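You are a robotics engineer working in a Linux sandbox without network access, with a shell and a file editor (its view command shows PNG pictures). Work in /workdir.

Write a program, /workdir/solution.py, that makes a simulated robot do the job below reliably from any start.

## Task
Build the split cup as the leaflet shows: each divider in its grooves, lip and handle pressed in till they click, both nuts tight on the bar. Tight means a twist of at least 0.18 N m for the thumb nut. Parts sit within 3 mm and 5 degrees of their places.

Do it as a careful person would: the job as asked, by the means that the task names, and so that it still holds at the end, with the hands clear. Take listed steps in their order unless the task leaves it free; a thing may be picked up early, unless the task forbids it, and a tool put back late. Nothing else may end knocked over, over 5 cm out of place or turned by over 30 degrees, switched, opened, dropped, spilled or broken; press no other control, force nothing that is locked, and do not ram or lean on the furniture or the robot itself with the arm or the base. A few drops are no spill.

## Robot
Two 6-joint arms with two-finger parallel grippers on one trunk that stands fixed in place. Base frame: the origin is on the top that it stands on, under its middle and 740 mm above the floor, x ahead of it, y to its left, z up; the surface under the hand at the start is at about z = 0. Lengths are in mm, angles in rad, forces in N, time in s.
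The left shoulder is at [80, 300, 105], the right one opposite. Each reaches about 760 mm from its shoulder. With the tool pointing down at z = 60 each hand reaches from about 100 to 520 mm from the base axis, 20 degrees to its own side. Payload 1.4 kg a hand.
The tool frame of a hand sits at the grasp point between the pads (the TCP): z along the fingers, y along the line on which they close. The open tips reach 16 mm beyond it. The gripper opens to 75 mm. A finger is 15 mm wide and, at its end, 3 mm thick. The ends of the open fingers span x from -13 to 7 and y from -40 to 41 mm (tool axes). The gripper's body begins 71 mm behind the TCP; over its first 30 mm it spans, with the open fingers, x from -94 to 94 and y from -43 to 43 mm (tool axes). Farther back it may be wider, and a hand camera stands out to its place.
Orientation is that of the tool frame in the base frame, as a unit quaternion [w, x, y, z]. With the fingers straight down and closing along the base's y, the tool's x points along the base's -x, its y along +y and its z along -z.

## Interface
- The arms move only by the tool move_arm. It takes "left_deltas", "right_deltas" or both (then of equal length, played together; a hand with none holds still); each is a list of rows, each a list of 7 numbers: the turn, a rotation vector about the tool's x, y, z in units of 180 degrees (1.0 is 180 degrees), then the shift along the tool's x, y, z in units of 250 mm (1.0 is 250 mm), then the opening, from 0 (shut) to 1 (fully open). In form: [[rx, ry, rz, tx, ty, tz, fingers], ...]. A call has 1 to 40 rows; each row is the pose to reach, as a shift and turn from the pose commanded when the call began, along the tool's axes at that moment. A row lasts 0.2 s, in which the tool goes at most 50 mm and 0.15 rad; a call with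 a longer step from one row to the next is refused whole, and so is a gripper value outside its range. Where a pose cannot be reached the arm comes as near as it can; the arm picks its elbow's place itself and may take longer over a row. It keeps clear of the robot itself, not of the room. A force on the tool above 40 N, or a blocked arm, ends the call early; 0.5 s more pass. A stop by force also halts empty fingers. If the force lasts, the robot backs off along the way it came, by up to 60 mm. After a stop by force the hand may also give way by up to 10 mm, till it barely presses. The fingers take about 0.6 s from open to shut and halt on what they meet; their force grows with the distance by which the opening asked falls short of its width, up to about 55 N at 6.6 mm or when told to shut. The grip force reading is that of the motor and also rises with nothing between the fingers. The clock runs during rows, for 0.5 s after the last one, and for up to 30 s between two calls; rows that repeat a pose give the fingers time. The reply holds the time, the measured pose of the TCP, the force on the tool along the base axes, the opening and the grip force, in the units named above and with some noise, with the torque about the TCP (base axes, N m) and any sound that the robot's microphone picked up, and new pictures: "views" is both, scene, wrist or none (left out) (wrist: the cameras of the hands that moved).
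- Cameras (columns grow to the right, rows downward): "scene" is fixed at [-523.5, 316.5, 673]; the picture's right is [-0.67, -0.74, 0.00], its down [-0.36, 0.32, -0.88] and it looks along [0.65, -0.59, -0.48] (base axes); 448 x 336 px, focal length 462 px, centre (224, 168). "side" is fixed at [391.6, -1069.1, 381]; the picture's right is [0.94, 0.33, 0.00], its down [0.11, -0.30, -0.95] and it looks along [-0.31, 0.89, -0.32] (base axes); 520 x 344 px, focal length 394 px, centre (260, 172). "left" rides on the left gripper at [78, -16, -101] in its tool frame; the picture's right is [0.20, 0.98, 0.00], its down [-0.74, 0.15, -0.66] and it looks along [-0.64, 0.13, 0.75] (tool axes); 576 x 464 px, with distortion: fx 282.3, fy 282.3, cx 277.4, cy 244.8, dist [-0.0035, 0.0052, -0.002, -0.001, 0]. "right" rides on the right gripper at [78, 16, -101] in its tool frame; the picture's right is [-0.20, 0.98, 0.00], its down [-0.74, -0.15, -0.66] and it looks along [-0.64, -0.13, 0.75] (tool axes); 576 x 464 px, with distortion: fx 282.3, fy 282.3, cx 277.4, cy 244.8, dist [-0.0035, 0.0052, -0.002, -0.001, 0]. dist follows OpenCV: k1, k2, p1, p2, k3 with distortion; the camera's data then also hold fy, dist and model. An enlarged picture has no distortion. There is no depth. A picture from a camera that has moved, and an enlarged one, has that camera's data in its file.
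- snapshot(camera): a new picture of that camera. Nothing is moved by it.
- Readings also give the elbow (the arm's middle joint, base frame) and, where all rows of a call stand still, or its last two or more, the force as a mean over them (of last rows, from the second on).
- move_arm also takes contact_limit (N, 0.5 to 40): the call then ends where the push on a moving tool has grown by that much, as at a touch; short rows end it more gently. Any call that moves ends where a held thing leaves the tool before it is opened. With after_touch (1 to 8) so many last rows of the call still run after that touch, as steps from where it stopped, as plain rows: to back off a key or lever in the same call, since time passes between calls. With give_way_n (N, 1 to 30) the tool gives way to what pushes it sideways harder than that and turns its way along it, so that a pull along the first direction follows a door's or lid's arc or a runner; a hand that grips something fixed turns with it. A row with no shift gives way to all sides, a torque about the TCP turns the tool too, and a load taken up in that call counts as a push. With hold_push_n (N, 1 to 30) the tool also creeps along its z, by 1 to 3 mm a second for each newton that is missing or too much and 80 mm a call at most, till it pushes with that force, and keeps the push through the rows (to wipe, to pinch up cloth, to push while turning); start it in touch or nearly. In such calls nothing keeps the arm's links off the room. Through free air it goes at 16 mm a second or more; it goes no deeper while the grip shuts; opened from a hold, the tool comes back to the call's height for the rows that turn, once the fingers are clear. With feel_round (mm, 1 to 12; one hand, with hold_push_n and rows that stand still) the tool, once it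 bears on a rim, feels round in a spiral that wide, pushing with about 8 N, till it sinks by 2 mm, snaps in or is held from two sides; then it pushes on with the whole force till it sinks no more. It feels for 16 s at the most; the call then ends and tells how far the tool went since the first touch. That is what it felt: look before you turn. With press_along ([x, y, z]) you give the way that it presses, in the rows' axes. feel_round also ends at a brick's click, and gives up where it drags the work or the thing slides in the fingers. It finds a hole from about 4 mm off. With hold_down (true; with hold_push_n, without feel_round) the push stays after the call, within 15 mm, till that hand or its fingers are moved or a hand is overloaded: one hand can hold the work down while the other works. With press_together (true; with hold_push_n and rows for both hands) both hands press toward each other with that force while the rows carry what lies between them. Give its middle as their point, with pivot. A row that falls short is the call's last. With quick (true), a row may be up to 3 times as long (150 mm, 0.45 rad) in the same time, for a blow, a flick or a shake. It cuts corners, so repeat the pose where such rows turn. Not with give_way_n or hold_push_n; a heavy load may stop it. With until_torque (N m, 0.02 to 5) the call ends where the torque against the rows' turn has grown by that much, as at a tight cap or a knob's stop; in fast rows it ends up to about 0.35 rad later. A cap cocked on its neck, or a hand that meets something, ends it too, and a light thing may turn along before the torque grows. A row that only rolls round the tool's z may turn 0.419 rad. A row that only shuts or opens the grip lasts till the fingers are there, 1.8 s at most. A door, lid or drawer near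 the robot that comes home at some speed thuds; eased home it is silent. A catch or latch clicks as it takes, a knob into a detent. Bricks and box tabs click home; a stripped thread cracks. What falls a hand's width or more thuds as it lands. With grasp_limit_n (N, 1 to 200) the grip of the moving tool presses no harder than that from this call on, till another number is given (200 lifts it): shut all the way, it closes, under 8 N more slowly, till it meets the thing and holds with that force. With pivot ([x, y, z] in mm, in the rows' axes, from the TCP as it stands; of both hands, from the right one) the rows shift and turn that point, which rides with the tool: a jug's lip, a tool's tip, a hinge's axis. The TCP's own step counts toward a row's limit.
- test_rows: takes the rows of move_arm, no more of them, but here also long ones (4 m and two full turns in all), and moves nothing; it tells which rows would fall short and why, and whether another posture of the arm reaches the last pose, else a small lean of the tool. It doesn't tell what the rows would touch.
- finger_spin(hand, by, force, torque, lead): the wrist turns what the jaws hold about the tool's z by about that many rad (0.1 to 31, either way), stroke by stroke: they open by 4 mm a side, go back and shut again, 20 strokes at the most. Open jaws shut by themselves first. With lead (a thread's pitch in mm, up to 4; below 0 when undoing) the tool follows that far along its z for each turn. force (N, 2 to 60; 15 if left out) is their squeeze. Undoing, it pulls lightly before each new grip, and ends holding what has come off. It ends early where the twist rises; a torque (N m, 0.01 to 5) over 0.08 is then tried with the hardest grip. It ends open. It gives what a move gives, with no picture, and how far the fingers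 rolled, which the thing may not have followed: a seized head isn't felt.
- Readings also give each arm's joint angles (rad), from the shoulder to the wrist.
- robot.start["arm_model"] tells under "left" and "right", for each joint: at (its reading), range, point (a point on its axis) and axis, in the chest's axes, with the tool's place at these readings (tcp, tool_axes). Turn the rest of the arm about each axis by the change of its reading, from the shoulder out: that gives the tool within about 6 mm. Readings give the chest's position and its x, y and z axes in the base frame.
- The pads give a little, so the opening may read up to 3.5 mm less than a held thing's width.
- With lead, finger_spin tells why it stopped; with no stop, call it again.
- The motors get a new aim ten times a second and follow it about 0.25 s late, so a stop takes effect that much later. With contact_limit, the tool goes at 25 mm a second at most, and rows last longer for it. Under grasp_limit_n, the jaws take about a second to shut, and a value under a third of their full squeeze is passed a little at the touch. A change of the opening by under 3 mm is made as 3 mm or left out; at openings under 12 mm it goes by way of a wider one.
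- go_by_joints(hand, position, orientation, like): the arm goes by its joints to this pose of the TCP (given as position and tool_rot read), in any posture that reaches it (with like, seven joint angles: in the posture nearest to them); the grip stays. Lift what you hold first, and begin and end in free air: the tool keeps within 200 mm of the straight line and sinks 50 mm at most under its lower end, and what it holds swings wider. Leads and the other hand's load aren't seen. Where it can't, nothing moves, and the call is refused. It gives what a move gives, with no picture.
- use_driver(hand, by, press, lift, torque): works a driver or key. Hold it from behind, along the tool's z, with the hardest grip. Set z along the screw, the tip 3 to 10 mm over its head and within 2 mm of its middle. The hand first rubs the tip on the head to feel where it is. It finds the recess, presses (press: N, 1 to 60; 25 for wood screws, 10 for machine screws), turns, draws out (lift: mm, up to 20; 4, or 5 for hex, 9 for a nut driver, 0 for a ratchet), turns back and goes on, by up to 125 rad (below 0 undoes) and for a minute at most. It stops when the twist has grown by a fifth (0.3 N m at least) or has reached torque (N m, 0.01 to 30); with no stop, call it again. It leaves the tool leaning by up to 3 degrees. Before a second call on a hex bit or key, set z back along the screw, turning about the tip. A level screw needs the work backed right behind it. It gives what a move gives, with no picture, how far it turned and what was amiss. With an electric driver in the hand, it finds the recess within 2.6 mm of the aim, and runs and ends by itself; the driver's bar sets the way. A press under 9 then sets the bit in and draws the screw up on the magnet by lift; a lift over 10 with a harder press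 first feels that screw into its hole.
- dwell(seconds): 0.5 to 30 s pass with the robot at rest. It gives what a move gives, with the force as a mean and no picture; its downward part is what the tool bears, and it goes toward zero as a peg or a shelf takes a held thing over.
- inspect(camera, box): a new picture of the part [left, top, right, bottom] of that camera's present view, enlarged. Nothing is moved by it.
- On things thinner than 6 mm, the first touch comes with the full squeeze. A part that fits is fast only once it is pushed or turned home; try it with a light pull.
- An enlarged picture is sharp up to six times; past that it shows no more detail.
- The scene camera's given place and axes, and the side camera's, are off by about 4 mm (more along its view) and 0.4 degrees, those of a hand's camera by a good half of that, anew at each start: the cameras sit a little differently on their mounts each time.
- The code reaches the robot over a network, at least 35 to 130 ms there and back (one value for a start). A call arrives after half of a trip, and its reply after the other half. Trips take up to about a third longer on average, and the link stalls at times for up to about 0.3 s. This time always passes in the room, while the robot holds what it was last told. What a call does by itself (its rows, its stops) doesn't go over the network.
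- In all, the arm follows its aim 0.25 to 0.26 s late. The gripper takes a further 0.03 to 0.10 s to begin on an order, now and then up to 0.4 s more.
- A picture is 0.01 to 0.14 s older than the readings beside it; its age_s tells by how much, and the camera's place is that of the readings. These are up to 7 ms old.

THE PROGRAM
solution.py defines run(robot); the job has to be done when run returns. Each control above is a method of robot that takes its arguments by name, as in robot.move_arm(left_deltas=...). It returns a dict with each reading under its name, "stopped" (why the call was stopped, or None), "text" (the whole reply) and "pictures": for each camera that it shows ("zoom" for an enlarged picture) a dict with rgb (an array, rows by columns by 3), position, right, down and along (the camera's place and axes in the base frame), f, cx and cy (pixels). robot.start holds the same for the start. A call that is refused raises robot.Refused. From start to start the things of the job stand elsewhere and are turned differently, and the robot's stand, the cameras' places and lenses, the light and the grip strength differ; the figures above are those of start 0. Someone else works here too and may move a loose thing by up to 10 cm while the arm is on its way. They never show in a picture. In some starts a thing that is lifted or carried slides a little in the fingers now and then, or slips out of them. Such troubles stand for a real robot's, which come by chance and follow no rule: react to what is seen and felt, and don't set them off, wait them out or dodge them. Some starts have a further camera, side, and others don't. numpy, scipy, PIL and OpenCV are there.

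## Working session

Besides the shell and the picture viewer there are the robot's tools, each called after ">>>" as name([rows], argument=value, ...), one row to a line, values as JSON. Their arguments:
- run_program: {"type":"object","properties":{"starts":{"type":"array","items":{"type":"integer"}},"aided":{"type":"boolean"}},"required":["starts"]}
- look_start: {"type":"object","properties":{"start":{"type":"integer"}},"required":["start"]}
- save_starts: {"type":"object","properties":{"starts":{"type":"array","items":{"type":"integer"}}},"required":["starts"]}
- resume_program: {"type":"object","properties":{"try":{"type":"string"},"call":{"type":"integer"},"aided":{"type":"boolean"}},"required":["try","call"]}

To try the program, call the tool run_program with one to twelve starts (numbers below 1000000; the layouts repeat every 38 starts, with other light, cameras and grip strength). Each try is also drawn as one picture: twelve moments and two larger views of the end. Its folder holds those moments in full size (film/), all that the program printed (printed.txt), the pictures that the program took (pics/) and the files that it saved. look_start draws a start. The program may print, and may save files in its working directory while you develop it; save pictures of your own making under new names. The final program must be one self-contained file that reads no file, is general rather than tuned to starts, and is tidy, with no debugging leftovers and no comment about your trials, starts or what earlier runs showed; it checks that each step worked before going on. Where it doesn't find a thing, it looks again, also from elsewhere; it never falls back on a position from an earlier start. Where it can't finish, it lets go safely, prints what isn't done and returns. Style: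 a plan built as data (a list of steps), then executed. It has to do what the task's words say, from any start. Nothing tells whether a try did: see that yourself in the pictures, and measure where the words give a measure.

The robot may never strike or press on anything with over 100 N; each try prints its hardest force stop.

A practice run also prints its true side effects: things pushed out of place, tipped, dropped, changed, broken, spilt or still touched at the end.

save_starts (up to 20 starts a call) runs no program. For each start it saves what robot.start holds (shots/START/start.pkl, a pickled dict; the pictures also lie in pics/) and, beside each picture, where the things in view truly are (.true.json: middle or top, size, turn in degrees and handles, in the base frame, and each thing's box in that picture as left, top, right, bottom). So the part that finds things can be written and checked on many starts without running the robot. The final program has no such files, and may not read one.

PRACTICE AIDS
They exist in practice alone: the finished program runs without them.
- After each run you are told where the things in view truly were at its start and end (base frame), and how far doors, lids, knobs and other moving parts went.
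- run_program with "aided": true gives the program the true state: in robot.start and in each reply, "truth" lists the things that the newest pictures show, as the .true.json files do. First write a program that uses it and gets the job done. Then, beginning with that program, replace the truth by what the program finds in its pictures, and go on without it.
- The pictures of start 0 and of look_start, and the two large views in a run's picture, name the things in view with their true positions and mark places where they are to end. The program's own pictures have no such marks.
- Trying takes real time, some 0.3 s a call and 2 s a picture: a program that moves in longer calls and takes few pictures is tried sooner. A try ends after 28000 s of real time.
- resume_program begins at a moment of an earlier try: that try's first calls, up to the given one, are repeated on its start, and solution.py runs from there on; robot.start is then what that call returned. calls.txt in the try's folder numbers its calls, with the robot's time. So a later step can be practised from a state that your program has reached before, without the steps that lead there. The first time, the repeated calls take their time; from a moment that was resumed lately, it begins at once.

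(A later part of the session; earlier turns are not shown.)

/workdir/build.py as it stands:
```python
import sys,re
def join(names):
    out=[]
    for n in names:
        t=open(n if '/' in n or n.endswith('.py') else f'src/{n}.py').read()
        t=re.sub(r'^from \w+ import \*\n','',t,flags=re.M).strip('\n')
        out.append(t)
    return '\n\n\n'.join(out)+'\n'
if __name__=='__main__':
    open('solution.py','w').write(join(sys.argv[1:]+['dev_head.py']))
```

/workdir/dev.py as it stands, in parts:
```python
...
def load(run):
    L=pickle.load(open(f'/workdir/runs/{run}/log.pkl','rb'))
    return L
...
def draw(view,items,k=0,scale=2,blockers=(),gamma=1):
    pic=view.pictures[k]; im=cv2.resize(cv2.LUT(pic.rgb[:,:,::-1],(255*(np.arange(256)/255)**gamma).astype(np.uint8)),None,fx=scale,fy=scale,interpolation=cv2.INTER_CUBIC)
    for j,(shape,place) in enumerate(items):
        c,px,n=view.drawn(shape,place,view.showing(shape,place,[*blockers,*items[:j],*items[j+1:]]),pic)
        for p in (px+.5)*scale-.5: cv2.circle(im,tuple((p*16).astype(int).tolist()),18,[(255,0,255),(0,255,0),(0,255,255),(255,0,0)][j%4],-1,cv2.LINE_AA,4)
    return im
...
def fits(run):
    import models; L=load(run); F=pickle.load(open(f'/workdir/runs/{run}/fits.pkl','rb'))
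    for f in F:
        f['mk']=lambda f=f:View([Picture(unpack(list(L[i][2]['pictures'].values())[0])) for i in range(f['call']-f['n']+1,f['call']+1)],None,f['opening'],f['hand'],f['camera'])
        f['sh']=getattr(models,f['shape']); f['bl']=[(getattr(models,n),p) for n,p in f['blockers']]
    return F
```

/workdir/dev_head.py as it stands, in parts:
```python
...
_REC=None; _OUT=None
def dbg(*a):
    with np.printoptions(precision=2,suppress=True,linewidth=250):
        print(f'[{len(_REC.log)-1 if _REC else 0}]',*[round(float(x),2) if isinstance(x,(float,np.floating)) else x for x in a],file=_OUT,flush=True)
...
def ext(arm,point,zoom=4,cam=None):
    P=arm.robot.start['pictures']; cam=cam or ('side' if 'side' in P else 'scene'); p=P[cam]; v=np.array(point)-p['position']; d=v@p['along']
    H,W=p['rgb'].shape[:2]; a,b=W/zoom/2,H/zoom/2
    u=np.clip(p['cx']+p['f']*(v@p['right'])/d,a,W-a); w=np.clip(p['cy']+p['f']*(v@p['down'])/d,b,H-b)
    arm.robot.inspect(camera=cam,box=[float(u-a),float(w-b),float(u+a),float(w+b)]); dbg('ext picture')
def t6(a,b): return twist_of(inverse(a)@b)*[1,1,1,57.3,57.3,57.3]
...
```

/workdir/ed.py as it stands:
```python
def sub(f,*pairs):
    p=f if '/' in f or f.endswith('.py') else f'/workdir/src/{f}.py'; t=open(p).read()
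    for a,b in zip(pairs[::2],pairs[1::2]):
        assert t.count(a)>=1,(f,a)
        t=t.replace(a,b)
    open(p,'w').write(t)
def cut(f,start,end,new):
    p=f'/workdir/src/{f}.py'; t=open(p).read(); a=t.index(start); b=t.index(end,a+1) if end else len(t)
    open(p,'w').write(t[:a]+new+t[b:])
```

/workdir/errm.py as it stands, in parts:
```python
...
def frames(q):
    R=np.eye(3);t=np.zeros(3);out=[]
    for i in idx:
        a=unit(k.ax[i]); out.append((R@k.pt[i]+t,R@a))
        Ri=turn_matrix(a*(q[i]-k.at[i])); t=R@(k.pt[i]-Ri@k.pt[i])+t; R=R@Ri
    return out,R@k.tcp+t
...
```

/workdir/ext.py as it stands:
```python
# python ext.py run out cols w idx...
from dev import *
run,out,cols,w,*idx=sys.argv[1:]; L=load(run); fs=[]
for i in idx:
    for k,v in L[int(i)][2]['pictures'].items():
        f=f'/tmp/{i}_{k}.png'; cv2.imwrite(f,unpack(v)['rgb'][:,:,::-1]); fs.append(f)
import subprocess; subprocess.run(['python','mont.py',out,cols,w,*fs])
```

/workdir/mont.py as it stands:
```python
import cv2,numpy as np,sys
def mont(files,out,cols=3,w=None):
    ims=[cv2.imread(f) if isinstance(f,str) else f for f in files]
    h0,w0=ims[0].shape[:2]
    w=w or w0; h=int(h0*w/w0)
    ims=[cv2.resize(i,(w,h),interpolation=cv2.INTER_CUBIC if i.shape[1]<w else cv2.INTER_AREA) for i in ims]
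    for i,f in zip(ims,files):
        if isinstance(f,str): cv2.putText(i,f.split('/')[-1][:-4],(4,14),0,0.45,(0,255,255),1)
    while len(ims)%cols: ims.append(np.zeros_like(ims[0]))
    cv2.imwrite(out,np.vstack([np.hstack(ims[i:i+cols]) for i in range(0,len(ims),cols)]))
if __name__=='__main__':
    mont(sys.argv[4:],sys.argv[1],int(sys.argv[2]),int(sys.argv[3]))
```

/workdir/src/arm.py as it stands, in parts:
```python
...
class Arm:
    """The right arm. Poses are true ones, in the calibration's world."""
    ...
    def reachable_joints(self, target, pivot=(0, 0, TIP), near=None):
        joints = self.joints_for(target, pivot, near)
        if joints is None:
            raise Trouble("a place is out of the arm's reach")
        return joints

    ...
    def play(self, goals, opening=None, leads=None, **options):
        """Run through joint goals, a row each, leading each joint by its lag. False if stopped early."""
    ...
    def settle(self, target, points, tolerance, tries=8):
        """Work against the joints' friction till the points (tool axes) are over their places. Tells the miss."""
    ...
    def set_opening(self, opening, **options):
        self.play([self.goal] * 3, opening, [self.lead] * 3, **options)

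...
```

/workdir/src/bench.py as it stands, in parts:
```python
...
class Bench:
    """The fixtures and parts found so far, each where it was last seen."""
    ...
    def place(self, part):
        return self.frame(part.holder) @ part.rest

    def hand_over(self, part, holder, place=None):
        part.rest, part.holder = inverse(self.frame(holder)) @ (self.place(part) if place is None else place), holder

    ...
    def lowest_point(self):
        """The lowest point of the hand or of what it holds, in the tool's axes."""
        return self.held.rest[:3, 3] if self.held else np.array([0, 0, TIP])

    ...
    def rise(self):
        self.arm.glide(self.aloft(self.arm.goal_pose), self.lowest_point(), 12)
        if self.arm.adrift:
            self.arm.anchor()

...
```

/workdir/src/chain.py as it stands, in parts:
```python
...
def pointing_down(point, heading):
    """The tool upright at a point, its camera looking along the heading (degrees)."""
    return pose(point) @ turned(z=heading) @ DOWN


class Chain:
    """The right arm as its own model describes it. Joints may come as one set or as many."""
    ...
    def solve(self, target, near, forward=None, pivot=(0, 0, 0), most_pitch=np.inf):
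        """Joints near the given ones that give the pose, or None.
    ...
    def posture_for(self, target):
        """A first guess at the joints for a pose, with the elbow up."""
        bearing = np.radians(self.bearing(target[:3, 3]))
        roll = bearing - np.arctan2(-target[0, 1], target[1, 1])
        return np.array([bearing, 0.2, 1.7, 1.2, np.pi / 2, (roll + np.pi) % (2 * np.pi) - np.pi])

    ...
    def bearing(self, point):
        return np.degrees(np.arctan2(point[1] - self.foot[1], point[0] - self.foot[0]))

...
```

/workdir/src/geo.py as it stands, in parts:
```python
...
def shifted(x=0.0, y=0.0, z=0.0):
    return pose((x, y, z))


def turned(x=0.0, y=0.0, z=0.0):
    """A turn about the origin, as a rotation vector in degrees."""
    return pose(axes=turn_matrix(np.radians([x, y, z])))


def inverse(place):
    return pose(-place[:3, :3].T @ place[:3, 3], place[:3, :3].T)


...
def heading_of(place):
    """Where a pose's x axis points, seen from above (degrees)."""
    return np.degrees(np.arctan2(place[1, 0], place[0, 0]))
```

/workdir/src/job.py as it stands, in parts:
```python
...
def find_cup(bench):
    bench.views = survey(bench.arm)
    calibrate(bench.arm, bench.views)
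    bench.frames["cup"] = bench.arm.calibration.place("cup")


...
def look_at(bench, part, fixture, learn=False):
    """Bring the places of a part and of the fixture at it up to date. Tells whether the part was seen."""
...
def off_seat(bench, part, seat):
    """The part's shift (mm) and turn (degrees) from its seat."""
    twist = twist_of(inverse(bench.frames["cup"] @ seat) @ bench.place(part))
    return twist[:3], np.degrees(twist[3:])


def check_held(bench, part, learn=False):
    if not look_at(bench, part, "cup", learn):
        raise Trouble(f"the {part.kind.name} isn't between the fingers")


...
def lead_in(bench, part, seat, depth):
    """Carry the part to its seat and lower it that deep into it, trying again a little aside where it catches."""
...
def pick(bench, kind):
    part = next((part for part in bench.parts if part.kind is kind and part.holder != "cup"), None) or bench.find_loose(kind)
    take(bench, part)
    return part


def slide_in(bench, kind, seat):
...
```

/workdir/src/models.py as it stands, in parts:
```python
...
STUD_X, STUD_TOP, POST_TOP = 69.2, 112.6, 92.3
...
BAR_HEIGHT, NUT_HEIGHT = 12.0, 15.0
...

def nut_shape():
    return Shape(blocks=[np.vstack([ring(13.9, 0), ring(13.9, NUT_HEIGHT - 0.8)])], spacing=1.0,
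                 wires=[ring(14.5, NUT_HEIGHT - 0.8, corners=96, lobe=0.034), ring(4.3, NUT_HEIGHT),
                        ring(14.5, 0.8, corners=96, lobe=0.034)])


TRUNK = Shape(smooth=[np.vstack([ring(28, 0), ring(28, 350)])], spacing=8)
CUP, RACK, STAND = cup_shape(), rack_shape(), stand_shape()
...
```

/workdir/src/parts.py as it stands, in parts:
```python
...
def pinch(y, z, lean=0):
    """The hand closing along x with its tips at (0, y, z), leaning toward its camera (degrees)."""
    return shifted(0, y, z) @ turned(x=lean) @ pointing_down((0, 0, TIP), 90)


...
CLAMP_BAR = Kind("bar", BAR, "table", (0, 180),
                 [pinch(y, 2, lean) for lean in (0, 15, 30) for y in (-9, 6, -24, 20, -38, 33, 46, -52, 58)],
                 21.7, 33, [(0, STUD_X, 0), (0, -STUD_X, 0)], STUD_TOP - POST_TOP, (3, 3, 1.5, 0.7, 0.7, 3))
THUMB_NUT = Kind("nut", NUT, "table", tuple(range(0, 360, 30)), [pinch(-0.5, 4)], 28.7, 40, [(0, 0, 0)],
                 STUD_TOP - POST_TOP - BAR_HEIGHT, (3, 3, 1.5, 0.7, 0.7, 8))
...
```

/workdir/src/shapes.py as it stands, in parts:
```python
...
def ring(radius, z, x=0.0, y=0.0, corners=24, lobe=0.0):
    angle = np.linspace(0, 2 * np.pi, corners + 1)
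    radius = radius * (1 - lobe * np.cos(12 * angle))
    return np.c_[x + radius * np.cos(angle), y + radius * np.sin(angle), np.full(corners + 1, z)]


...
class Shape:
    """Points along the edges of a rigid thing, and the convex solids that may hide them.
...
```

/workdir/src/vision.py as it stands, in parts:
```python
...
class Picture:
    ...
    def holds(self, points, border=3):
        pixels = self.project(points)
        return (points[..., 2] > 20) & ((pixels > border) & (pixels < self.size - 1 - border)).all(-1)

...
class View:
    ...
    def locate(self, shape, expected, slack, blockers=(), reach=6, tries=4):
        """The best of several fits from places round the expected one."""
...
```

```bash
cd /workdir && tail -42 runs/018_start1/debug.txt; cat runs/018_start1/printed.txt | head -20
```

```text
[172]   held nut 0.79 [ 0.01 -0.01 -0.14 -0.33 -0.05  0.01] slid 0.78 [-0.01 -0.1  -0.06 -0.48 -0.01  0.  ]
[172]   fixture cup 0.82 [-0.18  1.09 -0.32  0.25 -0.09  0.03]
[172]   lined up 0.96 [-0.19 -0.94 10.81] [-0.2   0.19 -0.03]
[179]   settle 7 0.1
[181]   held nut 0.75 [-0.01 -0.11 -0.02 -0.32 -0.04  0.02] slid 0.74 [-0.02 -0.21  0.07 -0.47 -0.01  0.  ]
[181]   fixture cup 0.84 [ 0.43 -0.24  0.22 -0.35  0.11  0.24]
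[181]   lined up 0.81 [-0.78 -0.21 10.68] [ 0.31 -0.32 -0.19]
[189]   settle 8 1.06
[191]   held nut 0.77 [-0.01 -0.1  -0.01 -0.19 -0.05  0.02] slid 0.77 [-0.02 -0.18  0.06 -0.3  -0.01  0.  ]
[191]   fixture cup 0.82 [ 0.59  0.7  -0.11  0.05  0.12  0.07]
[191]   lined up 0.52 [-0.38 -0.36  8.92] [ 0.12 -0.01 -0.43]
[192]   entered [-0.19  0.11  8.71] [-0.03  0.03 -0.34] [1.8 0.3 3.2]
[194]   held nut 0.79 [-0.03 -0.11  0.02 -0.19 -0.04  0.  ] slid 0.79 [-0.04 -0.22  0.12 -0.33 -0.01 -0.  ]
[194]   fixture cup 0.83 [-0.09  0.22 -0.18 -0.1   0.02  0.12]
[194] on [-0.41 -0.33  8.95] [ 0.04 -0.03 -0.47] [ 0.42  0.23  1.55  1.44  1.54 -1.77] [-1.28  0.15 21.72]
[195] ext picture
[196] turn 0 1 True [-4.71 11.06 17.03] lag 50.76 0.05
[197] twist 0.01 -0.01 [  31.91   18.64   38.91  137.8  -144.91   24.99] [-0.03 -0.05 -0.12] 28.9
[198] twist 0.02 -0.01 [  32.88   20.79   36.97  139.96 -143.35   34.04] [ 0.04  0.   -0.04] 28.9
[199] twist 0.03 -0.01 [  32.77   22.56   34.52  142.47 -143.65   43.66] [0.18 0.08 0.02] 28.9
[200] twist 0.04 -0.01 [  33.34   22.33   34.87  142.14 -143.99   48.33] [ 0.26 -0.2   0.03] 28.9
[201] ext picture
[201] [{'centre': [357.0, -192.0, 128.0]}, {'centre': [292.0, -193.0, 64.0]}]
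[202] twist 0.05 0.0 [  33.22   21.52   35.83  140.9  -146.67   46.1 ] [0.67 0.   0.12] 28.9
[203] twist 0.06 0.01 [  33.69   21.25   36.22  140.52 -146.79   52.25] [ 0.02 -0.13  0.05] 28.9
[204] twist 0.08 0.03 [  33.93   22.07   35.35  141.14 -150.22   54.59] [ 0.51 -0.17  0.02] 28.9
[205] twist 0.1 0.05 [  34.49   20.95   37.22  138.65 -153.35   52.78] [ 0.63 -0.16  0.07] 28.9
[206] ext picture
[206] [{'centre': [357.0, -192.0, 128.0]}, {'centre': [292.0, -193.0, 64.0]}]
[207] twist 0.12 0.07 [  35.18   21.19   36.55  138.78 -158.82   51.33] [ 0.16 -0.15  0.06] 28.9
[208] twist 0.15 0.1 [  36.67   21.49   36.5   138.25 -162.77   52.66] [ 0.27 -0.17  0.03] 28.9
[209] twist 0.2 0.15 [  39.     23.37   33.49  139.12 -170.19   54.86] [0.18 0.   0.08] 28.9
[210] ext picture
[210] [{'centre': [357.0, -192.0, 128.0]}, {'centre': [292.0, -193.0, 64.0]}]
[211] twist 0.25 0.2 [  40.41   23.9    33.27  137.21 -180.08   50.35] [ 0.26 -0.21  0.07] 28.9
[212] twist 0.3 0.24 [  42.69   21.86   36.04  132.02 -186.07   56.24] [ 0.27 -0.21  0.09] 28.9
[213] twist 0.35 0.3 [  43.56   21.13   37.71  126.67 -195.2    50.95] [ 0.09 -0.11  0.06] 28.9
[214] twist 0.4 0.35 [  45.2    22.39   36.72  124.86 -202.74   52.61] [ 0.12 -0.34  0.03] 28.9
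[215] ext picture
[215] [{'centre': [357.0, -192.0, 128.0]}, {'centre': [292.0, -193.0, 64.0]}]
[219] ext picture
[219] [{'centre': [364.0, -201.0, 119.0]}, {'centre': [295.0, -197.0, 59.0]}]
cpu 9 calls 220 pictures 53
```

```bash
cd /workdir && python - <<'E'
from dev import *
L=load('018_start1')
np.set_printoptions(precision=4)
for i in (189,192,196,197,214,216,217):
    n,kw,r=L[i]; print(i,n,np.array(kw.get('right_deltas',[[0]]))[[0,-1]]); print('   ',r['time'],r['right_position'],r['right_joint angles'],r['right_wrist_force'],r['stopped'])
print(L[196][2]['text'][-900:])
E
python ext.py 018_start1 pics/a.png 3 520 195 201 219
```

```text
189 move_arm [[ 0.0019  0.0001  0.0006  0.0012 -0.0005 -0.0027  0.    ]
 [ 0.0019  0.0001  0.0006  0.0012 -0.0005 -0.0027  0.    ]]
    207.9 [368.5, -203.2, 131.2] [0.422, 0.232, 0.0, 1.536, 1.459, 1.539, -1.768] [2.6, 0.0, 0.8] None
192 move_arm [[-0.0005  0.0001 -0.0005 -0.0011 -0.0008  0.0073  0.    ]
 [-0.0011  0.0003 -0.0014 -0.003  -0.0031  0.0214  0.    ]]
    209.5 [368.4, -202.7, 131.0] [0.424, 0.234, 0.0, 1.536, 1.457, 1.541, -1.768] [1.8, 0.3, 3.2] None
196 move_arm [[ 0.      0.      0.0352 -0.0011  0.0194 -0.      0.    ]
 [ 0.      0.      0.5821 -0.221   0.1702  0.      0.    ]]
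    213.7 [354.3, -198.5, 139.9] [0.393, 0.215, 0.0, 1.518, 1.297, 1.688, 0.007] [5.2, -6.9, 4.7] None
197 move_arm [[-0.     -0.     -0.0026 -0.     -0.0014  0.      0.    ]
 [-0.     -0.     -0.013  -0.0001 -0.0072  0.      0.    ]]
    215.2 [354.4, -198.5, 139.8] [0.394, 0.215, 0.0, 1.518, 1.295, 1.686, -0.009] [8.4, -4.8, 5.9] None
214 move_arm [[ 0.      0.      0.0027 -0.      0.0015 -0.      0.    ]
 [ 0.      0.      0.0159 -0.0002  0.0088 -0.      0.    ]]
    232.8 [352.7, -197.3, 139.6] [0.38, 0.213, 0.0, 1.518, 1.311, 1.744, 0.356] [6.4, -9.7, 4.6] None
216 move_arm [[-0.     -0.     -0.0084 -0.0001 -0.0046  0.      0.    ]
 [-0.     -0.     -0.0167 -0.0002 -0.0093  0.      0.    ]]
    233.9 [352.8, -197.5, 139.6] [0.382, 0.213, 0.0, 1.52, 1.309, 1.738, 0.326] [12.0, -6.0, 7.4] None
217 move_arm [[0.     0.     0.     0.     0.     0.     0.5067]
 [0.     0.     0.     0.     0.     0.     0.5067]]
    235.1 [306.7, -170.8, 133.8] [0.422, 0.229, 0.0, 1.545, 1.419, 1.559, 0.342] [2.0, -1.3, 2.5] None
time: 213.7
left_position: [397.8, 295.8, 123.7]
left_tool_rot: [-0.009, 0.0, 1.0, -0.004]
left_wrist_force: [0.2, -0.5, 0.6]
left_torque: [-0.01, 0.0, 0.04]
left_opening: 75.1
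left_grip_force: 0.0
left_joint angles: [0.009, 0.45, 0.0, 1.279, 1.429, 1.564, 0.007]
left_elbow: [195.0, 299.0, 343.0]
right_position: [354.3, -198.5, 139.9]
right_tool_rot: [0.066, -0.188, 0.979, -0.046]
right_wrist_force: [5.2, -6.9, 4.7]
right_torque: [0.01, -0.24, 0.05]
right_opening: 28.9
right_grip_force: 54.9
right_joint angles: [0.393, 0.215, 0.0, 1.518, 1.297, 1.688, 0.007]
right_elbow: [131.1, -270.9, 363.1]
right joints allow a turn about the tool's z of: [2.094, -2.269]
chest position: [0.1, 0.0, 105.2]
chest axes: [[1.0, 0.0, 0.0001], [0.0, 1.0, 0.0], [-0.0001, 0.0, 1.0]]
```

View /workdir/pics/a.png

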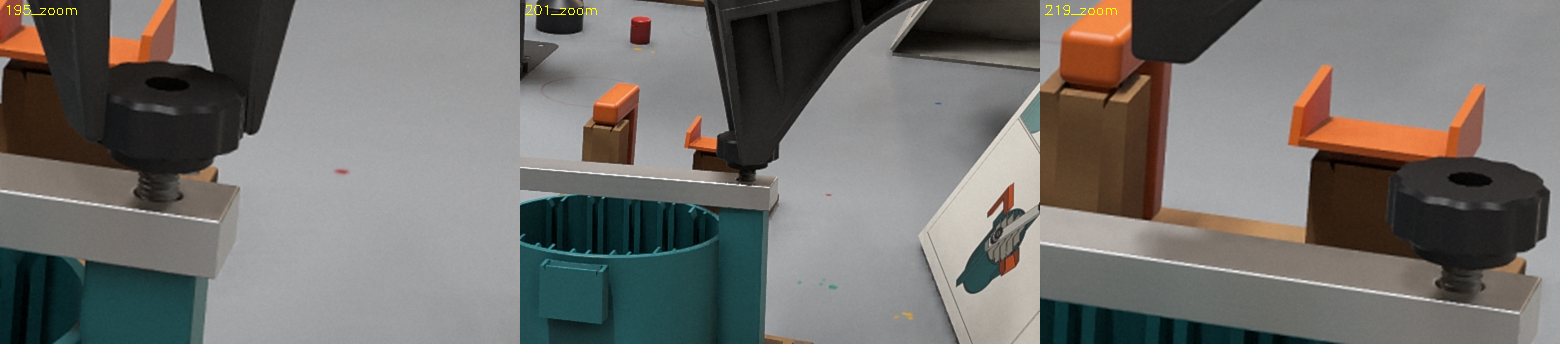

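```bash
cd /workdir && cat > t_nut.py <<'E'
from dev import *
def nut(lo,r=14.5,lobe=.034,top=14.2,hole=4.3):
    return Shape(blocks=[np.vstack([ring(13.9, lo-.3), ring(13.9, top)]),np.vstack([ring(10, 0), ring(10, lo)])], spacing=1.0,
                 wires=[ring(r, top, corners=96, lobe=lobe), ring(hole, NUT_HEIGHT), ring(r, lo, corners=96, lobe=lobe)])
F=[f for r in ('017_start1','018_start1') for f in fits(r) if f['shape']=='NUT']
V=[f['mk']() for f in F]
for lo in (0.8,3,4,4.5,5,6):
    s=nut(lo); M=[v.locate(s,f['after'],(1,1,1,1,1,3),f['bl'],0,2) for f,v in zip(F,V)]
    print(lo,np.array([m.quality for m in M]))
s=nut(4.5); ims=[]
for i in (0,1,2,4):
    f,v=F[i],V[i]; m=v.locate(s,f['after'],(1,1,1,1,1,3),f['bl'],0,2); ims.append(draw(v,[(s,m.place)],0,1,gamma=.55))
cv2.imwrite('pics/a.png',np.vstack([np.hstack(ims[:2]),np.hstack(ims[2:])]))
E
python t_nut.py
```

```text
0.8 [0.91 0.92 0.7  0.69 0.76 0.77 0.92 0.88 0.67 0.77 0.79 0.74 0.76 0.8 ]
3 [0.91 0.88 0.69 0.7  0.74 0.75 0.91 0.87 0.72 0.76 0.77 0.74 0.78 0.79]
4 [0.92 0.88 0.77 0.74 0.79 0.8  0.91 0.87 0.78 0.81 0.82 0.81 0.81 0.83]
4.5 [0.93 0.89 0.84 0.8  0.83 0.82 0.93 0.89 0.86 0.88 0.89 0.89 0.87 0.88]
5 [0.95 0.93 0.86 0.82 0.85 0.83 0.95 0.92 0.88 0.91 0.91 0.91 0.9  0.9 ]
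6 [0.93 0.89 0.85 0.8  0.78 0.78 0.93 0.89 0.86 0.88 0.87 0.87 0.86 0.85]
```

View /workdir/pics/a.png

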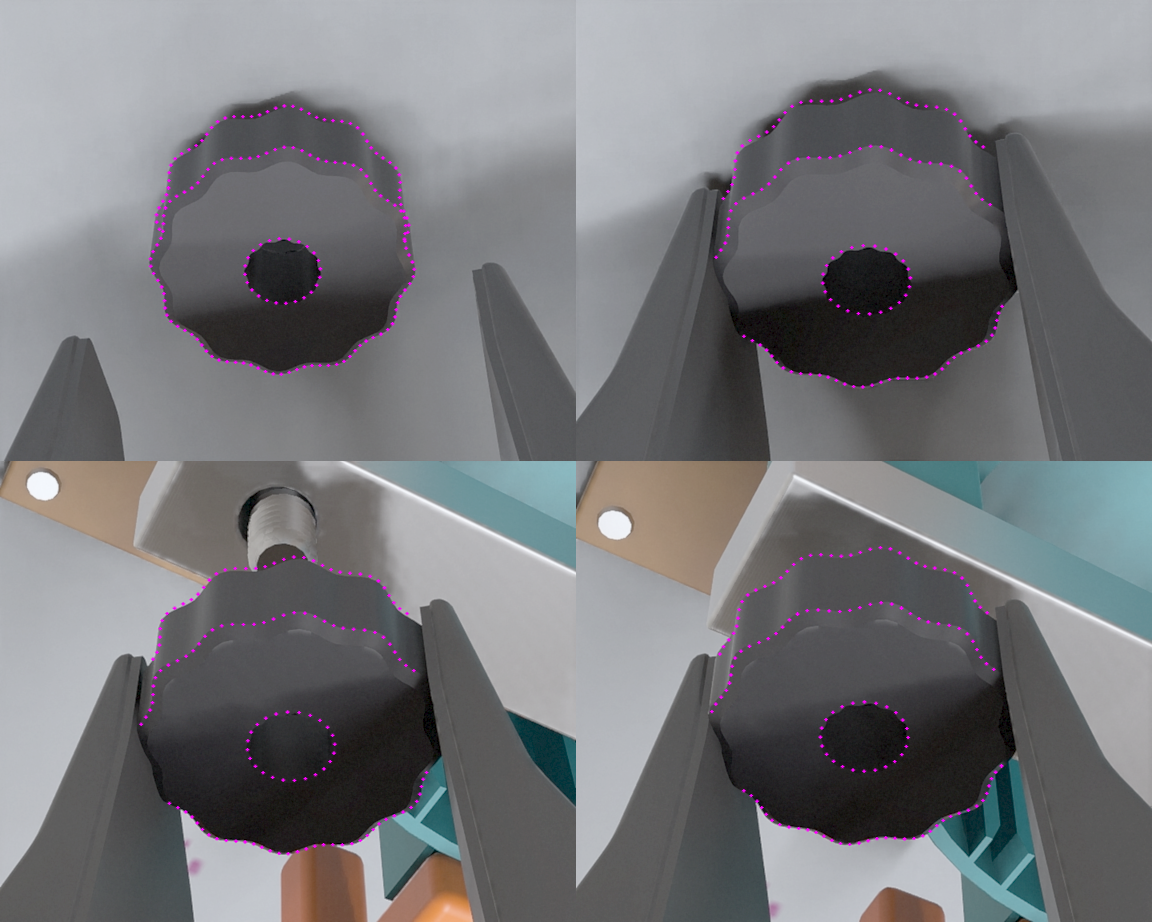

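```bash
cd /workdir && python - <<'E'
from ed import *
sub('parts','[pinch(-0.5, 4)], 28.7','[pinch(-3, 4)], 28.7')
cut('models','def nut_shape','TRUNK =','''def nut_shape():
    head, hub = np.vstack([ring(13.9, 5), ring(13.9, NUT_HEIGHT - 0.8)]), np.vstack([ring(10, 0), ring(10, 5)])
    rims = [ring(14.5, z, corners=96, lobe=0.034) for z in (5.3, NUT_HEIGHT - 0.8)]
    return Shape(blocks=[head, hub], wires=[*rims, ring(4.3, NUT_HEIGHT)], spacing=1.0)


''')
from dev import *
L=load('018_start1'); ch=Chain(L[0][2])
for p in ((364,-200),(226,-200),(295,-200),(295,-264),(295,-133)):
  for z in (132,122):
    print(p,z,np.array([ch.solve(T:=pointing_down((*p,z),ch.bearing(p)+h),ch.posture_for(T))[[3,5]] for h in (105,60,0,-60,-105)]).T.ravel())
import glob,json
S=set()
for f in sorted(glob.glob('shots/*/pics/*scene.true.json')):
    t=json.load(open(f)); t=t if isinstance(t,list) else t.get('things',t)
    for x in t:
        if x['name']=='split cup': S.add((tuple(x['centre']),x['yaw']))
print(S)
E
```

```text
(364, -200) 132 [ 1.36  1.38  1.41  1.38  1.36 -1.7  -0.94 -0.    0.94  1.7 ]
(364, -200) 122 [ 1.32  1.34  1.37  1.34  1.32 -1.7  -0.94 -0.    0.94  1.7 ]
(226, -200) 132 [ 1.4   1.36  1.35  1.36  1.4  -1.6  -0.87 -0.    0.87  1.6 ]
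(226, -200) 122 [ 1.36  1.33  1.31  1.33  1.36 -1.6  -0.87 -0.    0.87  1.6 ]
(295, -200) 132 [ 1.35  1.34  1.35  1.34  1.35 -1.66 -0.91 -0.    0.91  1.66]
(295, -200) 122 [ 1.31  1.3   1.31  1.3   1.31 -1.66 -0.91 -0.    0.91  1.66]
(295, -264) 132 [ 1.36  1.34  1.34  1.34  1.36 -1.65 -0.9  -0.    0.9   1.65]
(295, -264) 122 [ 1.32  1.3   1.3   1.3   1.32 -1.65 -0.9  -0.    0.9   1.65]
(295, -133) 132 [ 1.34  1.36  1.37  1.36  1.34 -1.68 -0.93 -0.    0.92  1.68]
(295, -133) 122 [ 1.3   1.32  1.33  1.32  1.3  -1.68 -0.93 -0.    0.92  1.68]
{((295.0, -196.0, 59.0), -90.0), ((277.0, -213.0, 59.0), -45.0)}
```

```bash
cd /workdir && cat > exp/nut1.py <<'E'
def run(robot):
    arm=Arm(robot); bench=Bench(arm); find_cup(bench)
    slide_in(bench,CLAMP_BAR,shifted(z=POST_TOP)@turned(z=90))
    part=pick(bench,THUMB_NUT); seat=shifted(STUD_X,0,POST_TOP+BAR_HEIGHT); cup=bench.frames['cup']
    seat=seat@turned(z=arm.chain.bearing((cup@seat)[:3,3])+105-90-heading_of(cup))
    lead_in(bench,part,seat,3); check_held(bench,part); dbg('on',*off_seat(bench,part,seat),arm.goal,part.rest[:3,3])
    hold=THUMB_NUT.holds[0]; foot=bench.lowest_point()
    def tr(): return [{k:v for k,v in t.items() if k in('centre','yaw')} for t in _REC.log[-1][2].get('truth',[]) if ('nut' in t['name'] and t['centre'][2]>50) or t['name'].endswith('cup')]
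    def arc(base,a0,a1,z0,z1,step):
        n=int(abs(a1-a0)/step)+1; q=[arm.goal]
        for a,z in zip(np.linspace(a0,a1,n+1)[1:],np.linspace(z0,z1,n+1)[1:]): q.append(arm.reachable_joints(base@shifted(z=z)@turned(z=a)@hold,foot,q[-1]))
        return q[1:]
    for stroke in range(16):
        h=off_seat(bench,part,seat)[0][2]; hold=inverse(part.rest); base=bench.frames['cup']@seat@shifted(*off_seat(bench,part,seat)[0])
        n=2 if h>1.6 else 42; ok=True; z=-2 if stroke<2 else -.5
        for k in range(1,n+1):
            a=-210*k/n
            ok=arm.play(arc(base,a+210/n,a,z,z,7))
            t=t6(base@turned(z=a),bench.place(part))
            dbg('turn',stroke,k,ok,t,'lag',(arm.goal+arm.lead-arm.joints)*1000,arm.torque[2])
            if t[5]>1.3: ok=False
            if not ok: break
        if not ok:
            a0=a
            for l in (0,1,2,3,4,6,8,10,12,15,18,21):
                arm.play(arc(base,a,a0-l,z,z,1)); a=a0-l; dbg('twist',l,t6(base@turned(z=a0),bench.place(part)),(arm.goal+arm.lead-arm.joints)*1000,arm.torque,arm.opening)
                if l in(2,6,12,21): ext(arm,bench.place(part)[:3,3],4); dbg(tr())
            b=a0+t6(base@turned(z=a0),bench.place(part))[5]; arm.play(arc(base,a,b,0,0,2)); a=b
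        arm.set_opening(38); bench.hand_over(part,'cup')
        if not ok: break
        arm.play(arc(base,a,0,-.5,-.5,7)); arm.set_opening(38); part.rest=seat@shifted(z=h-.8)
        seen=look_at(bench,part,'cup'); dbg('nut',seen,*off_seat(bench,part,seat),tr())
        if not seen: return
        arm.settle(bench.frames['cup']@seat@shifted(*off_seat(bench,part,seat)[0])@THUMB_NUT.holds[0],foot,.7); arm.set_opening(0); dbg('grip',arm.opening); bench.hand_over(part,'hand')
        part.rest=part.rest@turned(z=-off_seat(bench,part,seat)[1][2])
    bench.rise(); ext(arm,bench.place(part)[:3,3],10); dbg(tr())
E
python build.py $(cat LIB) exp/nut1.py
```

```text
(no output)
```

>>> run_program(starts=[1], aided=true)

```text
start 1: the program ran to its end; ended at 104 s after 79 calls; force stops 0; side effects: none; picture: runs/019_start1/film.png
truly, at the start (base frame, mm): narrow divider middle [254.0, -425.0, 47.0], turned -90.0 degrees; medium divider middle [374.0, -425.0, 47.0], turned -90.0 degrees; wide divider middle [336.0, -425.0, 47.0], turned -90.0 degrees; medium divider middle [216.0, -425.0, 47.0], turned -90.0 degrees; narrow divider middle [294.0, -425.0, 47.0], turned -90.0 degrees; clamp bar middle [273.0, -68.0, 6.0], turned -98.0 degrees; thumb nut middle [230.0, -545.0, 8.0], turned -63.0 degrees; thumb nut middle [159.0, -443.0, 8.0], turned -104.0 degrees; cup handle middle [231.0, 50.0, 42.0], turned -90.0 degrees; pouring lip middle [301.0, 48.0, 39.0], turned -90.0 degrees; scraper middle [278.0, -630.0, 61.0], turned -90.0 degrees; scraper middle [338.0, -630.0, 61.0], turned -90.0 degrees; beaker middle [253.0, -730.0, 45.0], turned -90.0 degrees; flat stick middle [235.0, 505.0, 109.0], turned 180.0 degrees; drip glass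 middle [218.0, 505.0, 50.0], turned -90.0 degrees; paddle middle [363.0, -730.0, 83.0], turned -90.0 degrees
truly, at the end (base frame, mm): narrow divider middle [254.0, -425.0, 47.0], turned -90.0 degrees; medium divider middle [374.0, -425.0, 47.0], turned -90.0 degrees; wide divider middle [336.0, -425.0, 47.0], turned -90.0 degrees; medium divider middle [216.0, -425.0, 47.0], turned -90.0 degrees; narrow divider middle [294.0, -425.0, 47.0], turned -90.0 degrees; clamp bar middle [276.0, -66.0, 6.0], turned -99.0 degrees; thumb nut middle [230.0, -545.0, 8.0], turned -63.0 degrees; thumb nut middle [159.0, -443.0, 8.0], turned -104.0 degrees; cup handle middle [231.0, 50.0, 42.0], turned -90.0 degrees; pouring lip middle [301.0, 48.0, 39.0], turned -90.0 degrees; split cup middle [295.0, -196.0, 59.0], turned -90.0 degrees; flat stick middle [235.0, 505.0, 109.0], turned 180.0 degrees; leaflet middle [567.0, -125.0, 133.0], turned -76.0 degrees; drip glass middle [218.0, 505.0, 50.0], turned -90.0 degrees; spout cap middle [153.0, 435.0, 11.0], turned -90.0 degrees; spout middle [78.0, 450.0, 26.0], turned -90.0 degrees
Traceback (most recent call last):
  File "solution.py", line 1458, in run
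    try: _run(_REC)
         ~~~~^^^^^^
  File "solution.py", line 1399, in run
    slide_in(bench,CLAMP_BAR,shifted(z=POST_TOP)@turned(z=90))
    ~~~~~~~~^^^^^^^^^^^^^^^^^^^^^^^^^^^^^^^^^^^^^^^^^^^^^^^^^^
  File "solution.py", line 1369, in slide_in
    lead_in(bench, part, seat, 9)
    ~~~~~~~^^^^^^^^^^^^^^^^^^^^^^
  File "solution.py", line 1336, in lead_in
    check_held(bench, part, learn=True)
    ~~~~~~~~~~^^^^^^^^^^^^^^^^^^^^^^^^^
  File "solution.py", line 1316, in check_held
    raise Trouble(f"the {part.kind.name} isn't between the fingers")
<run_path>.Trouble: the bar isn't between the fingers

cpu 5 calls 80 pictures 24
```

```bash
cd /workdir && sed -n '/\] on /,$p' runs/019_start1/debug.txt | grep -v "settle\|ext pic" | awk '!/turn/ || ($4<3) || NR%6==0 || /False/' | cut -c1-200 | head -150
```

```text
(no output)
```

```bash
cd /workdir && tail -22 runs/019_start1/debug.txt | cut -c1-260; python - <<'E'
from dev import *
L=load('019_start1')
for i in range(66,len(L)):
    n,kw,r=L[i]
    if 'right_position' in r: print(i,n,r['time'],r['right_position'],r['right_opening'],r['right_grip_force'],r['stopped'],r.get('heard'))
E
```

```text
[5] mount 0.96
[23] cup first 0.75 [ 277.12 -190.68    0.82]
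[26] cup 0.87 [ 8.16  0.73  0.09  1.15  0.55 -0.18]
[29] cup 0.86 [ 2.09  0.16 -0.09 -0.2   0.08  0.18]
[32] cup 0.85 [ 0.7  -0.87 -0.1   0.1   0.19 -0.23]
[35] cup 0.85 [-0.3   1.05  1.13  0.2   0.22 -0.17]
[38] cup 0.89 [ 0.08 -0.82 -0.18  0.32  0.07  0.06]
[41] cup 0.91 [-1.41 -1.62 -0.22 -0.01  0.05  0.28]
[48]   find bar 0.97 1.0 [289.39 -64.74  -1.24] 81.83
[49]   find bar 0.74 1.0 [279.6  -62.94  -2.11] 81.79
[49]   holds [  inf   inf   inf   inf   inf   inf  5.47   inf  6.28   inf   inf   inf   inf   inf   inf   inf   inf   inf   inf   inf   inf   inf   inf   inf   inf   inf   inf  0.06  1.55  1.07  1.54  2.08  2.54  3.03  3.6   5.03  4.6   5.08  5.61  6.07  6.63
  8.06  7.55  8.16  8.55  9.14  9.62 10.17 10.6  11.21 11.58 12.07 12.75 13.06] heading -8.17
[63]   resting bar 0.8 [ 3.16 -0.19 -0.13 -0.04 -0.46 -0.1 ]
[64]   settle 0 0.86
[67]   settle 1 0.56
[68]   grip 21.4 [-0.47 -0.16  0.03 -0.07 -0.1  -0.15]
[69]   held bar 0.89 [ 0.03  0.15  0.4  -0.2   0.18 -0.11] slid 0.89 [-0.    0.11  0.57 -0.29  0.02 -0.11]
[69]   way out 15.32 [0. 0. 7.]
[73]   >> {'stopped': 'stopped in row 6 (right hand): the held thing left the tool; the commanded pose is now the measured one', 'stopped in row 6 (right hand)': 'the held thing left the tool; the commanded pose is now the measured one'}
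[79]   held bar 0.21 [-0.07  0.48  0.01 -0.11  0.03 -0.05] slid 0.26 [  0.01  -1.39 -11.91   2.68  -0.     0.03]
66 move_arm 90.2 [270.2, -77.1, 21.5] 33.0 0.0 None None
67 move_arm 91.0 [270.0, -78.2, 20.5] 33.0 0.0 None None
68 move_arm 92.4 [269.8, -77.9, 20.3] 21.4 54.8 None None
70 move_arm 93.5 [269.4, -79.5, 24.5] 21.4 55.3 None None
71 move_arm 94.3 [269.5, -79.4, 24.3] 21.4 55.1 None None
72 move_arm 96.0 [271.0, -79.1, 55.7] 21.4 54.9 None None
73 move_arm 98.0 [274.1, -78.0, 114.9] 0.0 41.7 stopped in row 6 (right hand): the held thing left the tool; the commanded pose is now the measured one None
74 go_by_joints 98.8 [274.0, -78.0, 115.0] 0.0 42.0 None None
75 move_arm 102.0 [289.6, -206.7, 158.1] 0.0 41.2 None None
76 move_arm 102.9 [290.2, -206.7, 153.0] 0.0 41.9 None None
77 move_arm 104.1 [290.1, -206.8, 153.1] 0.0 41.5 None None
```

>>> run_program(starts=[1], aided=true)

```text
start 1: the program ran to its end; ended at 88 s after 63 calls; force stops 0; side effects: none; picture: runs/020_start1/film.png
truly, at the start (base frame, mm): narrow divider middle [254.0, -425.0, 47.0], turned -90.0 degrees; medium divider middle [374.0, -425.0, 47.0], turned -90.0 degrees; wide divider middle [336.0, -425.0, 47.0], turned -90.0 degrees; medium divider middle [216.0, -425.0, 47.0], turned -90.0 degrees; narrow divider middle [294.0, -425.0, 47.0], turned -90.0 degrees; clamp bar middle [273.0, -68.0, 6.0], turned -98.0 degrees; thumb nut middle [230.0, -545.0, 8.0], turned -63.0 degrees; thumb nut middle [159.0, -443.0, 8.0], turned -104.0 degrees; cup handle middle [231.0, 50.0, 42.0], turned -90.0 degrees; pouring lip middle [301.0, 48.0, 39.0], turned -90.0 degrees; scraper middle [278.0, -630.0, 61.0], turned -90.0 degrees; scraper middle [338.0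, -630.0, 61.0], turned -90.0 degrees; beaker middle [253.0, -730.0, 45.0], turned -90.0 degrees; flat stick middle [235.0, 505.0, 109.0], turned 180.0 degrees; drip glass middle [218.0, 505.0, 50.0], turned -90.0 degrees; paddle middle [363.0, -730.0, 83.0], turned -90.0 degrees
truly, at the end (base frame, mm): narrow divider middle [254.0, -425.0, 47.0], turned -90.0 degrees; medium divider middle [374.0, -425.0, 47.0], turned -90.0 degrees; wide divider middle [336.0, -425.0, 47.0], turned -90.0 degrees; medium divider middle [216.0, -425.0, 47.0], turned -90.0 degrees; narrow divider middle [294.0, -425.0, 47.0], turned -90.0 degrees; clamp bar middle [173.0, -64.0, 6.0], turned -98.0 degrees; thumb nut middle [230.0, -545.0, 8.0], turned -63.0 degrees; thumb nut middle [159.0, -443.0, 8.0], turned -104.0 degrees; cup handle middle [231.0, 50.0, 42.0], turned -90.0 degrees; pouring lip middle [301.0, 48.0, 39.0], turned -90.0 degrees; split cup middle [295.0, -196.0, 59.0], turned -90.0 degrees; flat stick middle [235.0, 505.0, 109.0], turned 180.0 degrees; drip glass middle [218.0, 505.0, 50.0], turned -90.0 degrees; spout cap middle [153.0, 435.0, 11.0], turned -90.0 degrees; leaflet middle [567.0, -125.0, 133.0], turned -76.0 degrees; spout middle [78.0, 450.0, 26.0], turned -90.0 degrees
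Traceback (most recent call last):
  File "solution.py", line 1458, in run
    try: _run(_REC)
         ~~~~^^^^^^
  File "solution.py", line 1399, in run
    slide_in(bench,CLAMP_BAR,shifted(z=POST_TOP)@turned(z=90))
    ~~~~~~~~^^^^^^^^^^^^^^^^^^^^^^^^^^^^^^^^^^^^^^^^^^^^^^^^^^
  File "solution.py", line 1367, in slide_in
    part = pick(bench, kind)
  File "solution.py", line 1362, in pick
    take(bench, part)
    ~~~~^^^^^^^^^^^^^
  File "solution.py", line 1276, in take
    raise Trouble(f"the {kind.name} isn't where it was")
<run_path>.Trouble: the bar isn't where it was

cpu 5 calls 64 pictures 21
```

```bash
cd /workdir && sed -n '/\] on /,$p' runs/020_start1/debug.txt | grep -v "settle\|ext pic" | awk '!/turn/ || ($4<3) || NR%6==0 || /False/' | cut -c1-200 | head -150
```

```text
(no output)
```

```bash
cd /workdir && grep -h "down\|pressed\|eased\|SEATED\|>>" runs/013_start1/debug.txt runs/016_start1/debug.txt runs/017_start1/debug.txt runs/018_start1/debug.txt | cut -c1-130 | tail -75
```

```text
[115]   down [-0.86  0.85  0.47] [-0.04  0.1   0.07] [0.3 0.  2.7]
[116]   pressed 5 [-1.14  0.35  0.24] [-0.13  0.18  0.07] [1.3 0.8 4.8]
[122]   SEATED wide divider True [-0.47  0.58  0.58] [0.18 0.13 0.03]
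[163]   down [-0.28  1.09  0.77] [-0.13 -0.04  0.16] [0.6 0.7 2.4]
[164]   pressed 5 [-0.81  1.79  0.49] [0.26 0.21 0.1 ] [2.6 0.9 6.5]
[170]   SEATED medium divider True [-0.47  0.44  0.64] [0.17 0.14 0.02]
[202]   down [-0.43  1.02  0.82] [ 0.18 -0.16  0.27] [-5.6 -3.   0.5]
[203]   pressed 5 [-0.87  0.98  0.77] [0.25 0.08 0.19] [-0.1  0.4  4.3]
[209]   SEATED medium divider True [-0.2  -0.03  1.09] [0.22 0.35 0.05]
[250]   down [0.11 0.83 0.03] [0.01 0.28 0.05] [-0.5 -0.4  0.7]
[251]   pressed 5 [-0.35  1.08 -0.15] [ 0.25  0.36 -0.1 ] [3.2 2.2 5.3]
[257]   SEATED narrow divider True [ 0.19 -0.27  0.7 ] [-0.17  0.1  -0.16]
[297]   down [-0.05  0.19  0.12] [-0.02 -0.03 -0.04] [-0.2  0.6  2.1]
[298]   pressed 5 [-0.48  0.16 -0.06] [-0.03  0.29 -0.04] [-0.3  0.1  3.8]
[304]   SEATED narrow divider True [-0.25  0.21  0.84] [0.13 0.16 0.  ]
[352]   down [0.02 0.6  1.1 ] [0.01 0.17 0.22] [ 0.5 -0.4  3.1]
[353]   pressed 8 [-0.28  0.17  0.8 ] [-0.    0.17  0.14] [ 0.9 -0.7  7.8]
[354]   eased 8 [0.07 0.37 1.17] [-0.06 -0.05  0.02] [ 4.5 -2.7  5. ]
[355]   pressed 14 [-0.31 -0.61  0.57] [-0.07 -0.05 -0.06] [ 1.8 -0.5 14.8]
[356]   eased 14 [ 0.07 -0.23  0.98] [ 0.24 -0.02 -0.21] [-1.2  0.   3. ]
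[357]   >> {'heard': 'snap'}
[357]   pressed 20 [-0.94 -0.4  -0.73] [-0.24  0.58  0.1 ] [ 0.3 -2.4 22.4]
[358]   eased 20 [-0.22  0.09 -0.17] [0.07 0.1  0.13] [-1.8  0.3  1.2]
[363]   SEATED lip True [ 0.03 -0.24  0.05] [ 0.21 -0.08 -0.03]
[98]   down [-0.63  0.71  1.52] [0.12 0.13 0.28] [2.5 1.  3. ]
[99]   pressed 8 [-0.12 -0.32  1.31] [-0.03  0.16  0.04] [ 4.9  3.4 10.8]
[100]   eased 8 [0.08 0.1  1.57] [0.14 0.   0.03] [-1.   0.   1.6]
[101]   >> {'heard': 'snap'}
[101]   pressed 14 [-1.64  0.83 -0.11] [-0.02  0.13  0.36] [-3.2 -2.1 11.1]
[102]   eased 14 [-0.84  0.72  0.22] [0.14 0.16 0.04] [-1.8 -1.2  0.8]
[107]   SEATED handle True [-0.13  0.55 -0.14] [ 0.26 -0.14 -0.32]
[165]   down [-0.04  0.25  1.41] [ 0.2   0.12 -0.  ] [5.5 0.9 3.5]
[166]   pressed 5 [ 0.15  1.62 -1.05] [-0.03 -0.12 -0.01] [-1.1 -0.5  3.9]
[172]   SEATED bar True [ 0.81  1.24 -2.58] [ 0.27 -1.08  0.29]
[96]   down [-0.51  0.01  0.98] [-0.18  0.15  0.23] [ 0.5 -0.3  5.7]
[97]   pressed 8 [-0.47 -1.02  0.7 ] [-0.33  0.02  0.03] [-1.6  0.6  7.2]
[98]   eased 8 [-0.31 -0.29  1.03] [-0.    0.18  0.08] [-2.5 -0.8  1.4]
[99]   >> {'heard': 'snap'}
[99]   pressed 14 [-0.61 -1.61 -0.66] [-0.56  0.12 -0.12] [-2.5  0.2 13.1]
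[100]   eased 14 [-0.07 -0.38  0.07] [ 0.    0.07 -0.19] [-0.6  0.2  2. ]
[105]   SEATED handle True [-0.11  0.13  0.05] [ 0.03 -0.2  -0.26]
[186]   down [-0.47  1.78 -0.11] [ 0.42  0.12 -0.04] [ 1.9 -0.6  1.6]
[187]   pressed 5 [-0.11  2.65 -0.21] [ 0.65 -0.22  0.06] [-5.2 -1.   2.2]
[193]   SEATED bar True [ 0.71  0.62 -1.03] [ 1.74 -1.21  0.08]
[101]   down [ 0.25 -0.23  0.47] [ 0.11  0.15 -0.01] [3.1 1.  2.3]
[102]   pressed 5 [0.26 0.3  0.32] [ 0.23  0.04 -0.01] [-1.4 -1.   4. ]
[108]   SEATED bar True [ 1.06 -0.12 -0.37] [ 0.61 -2.09  0.  ]
```

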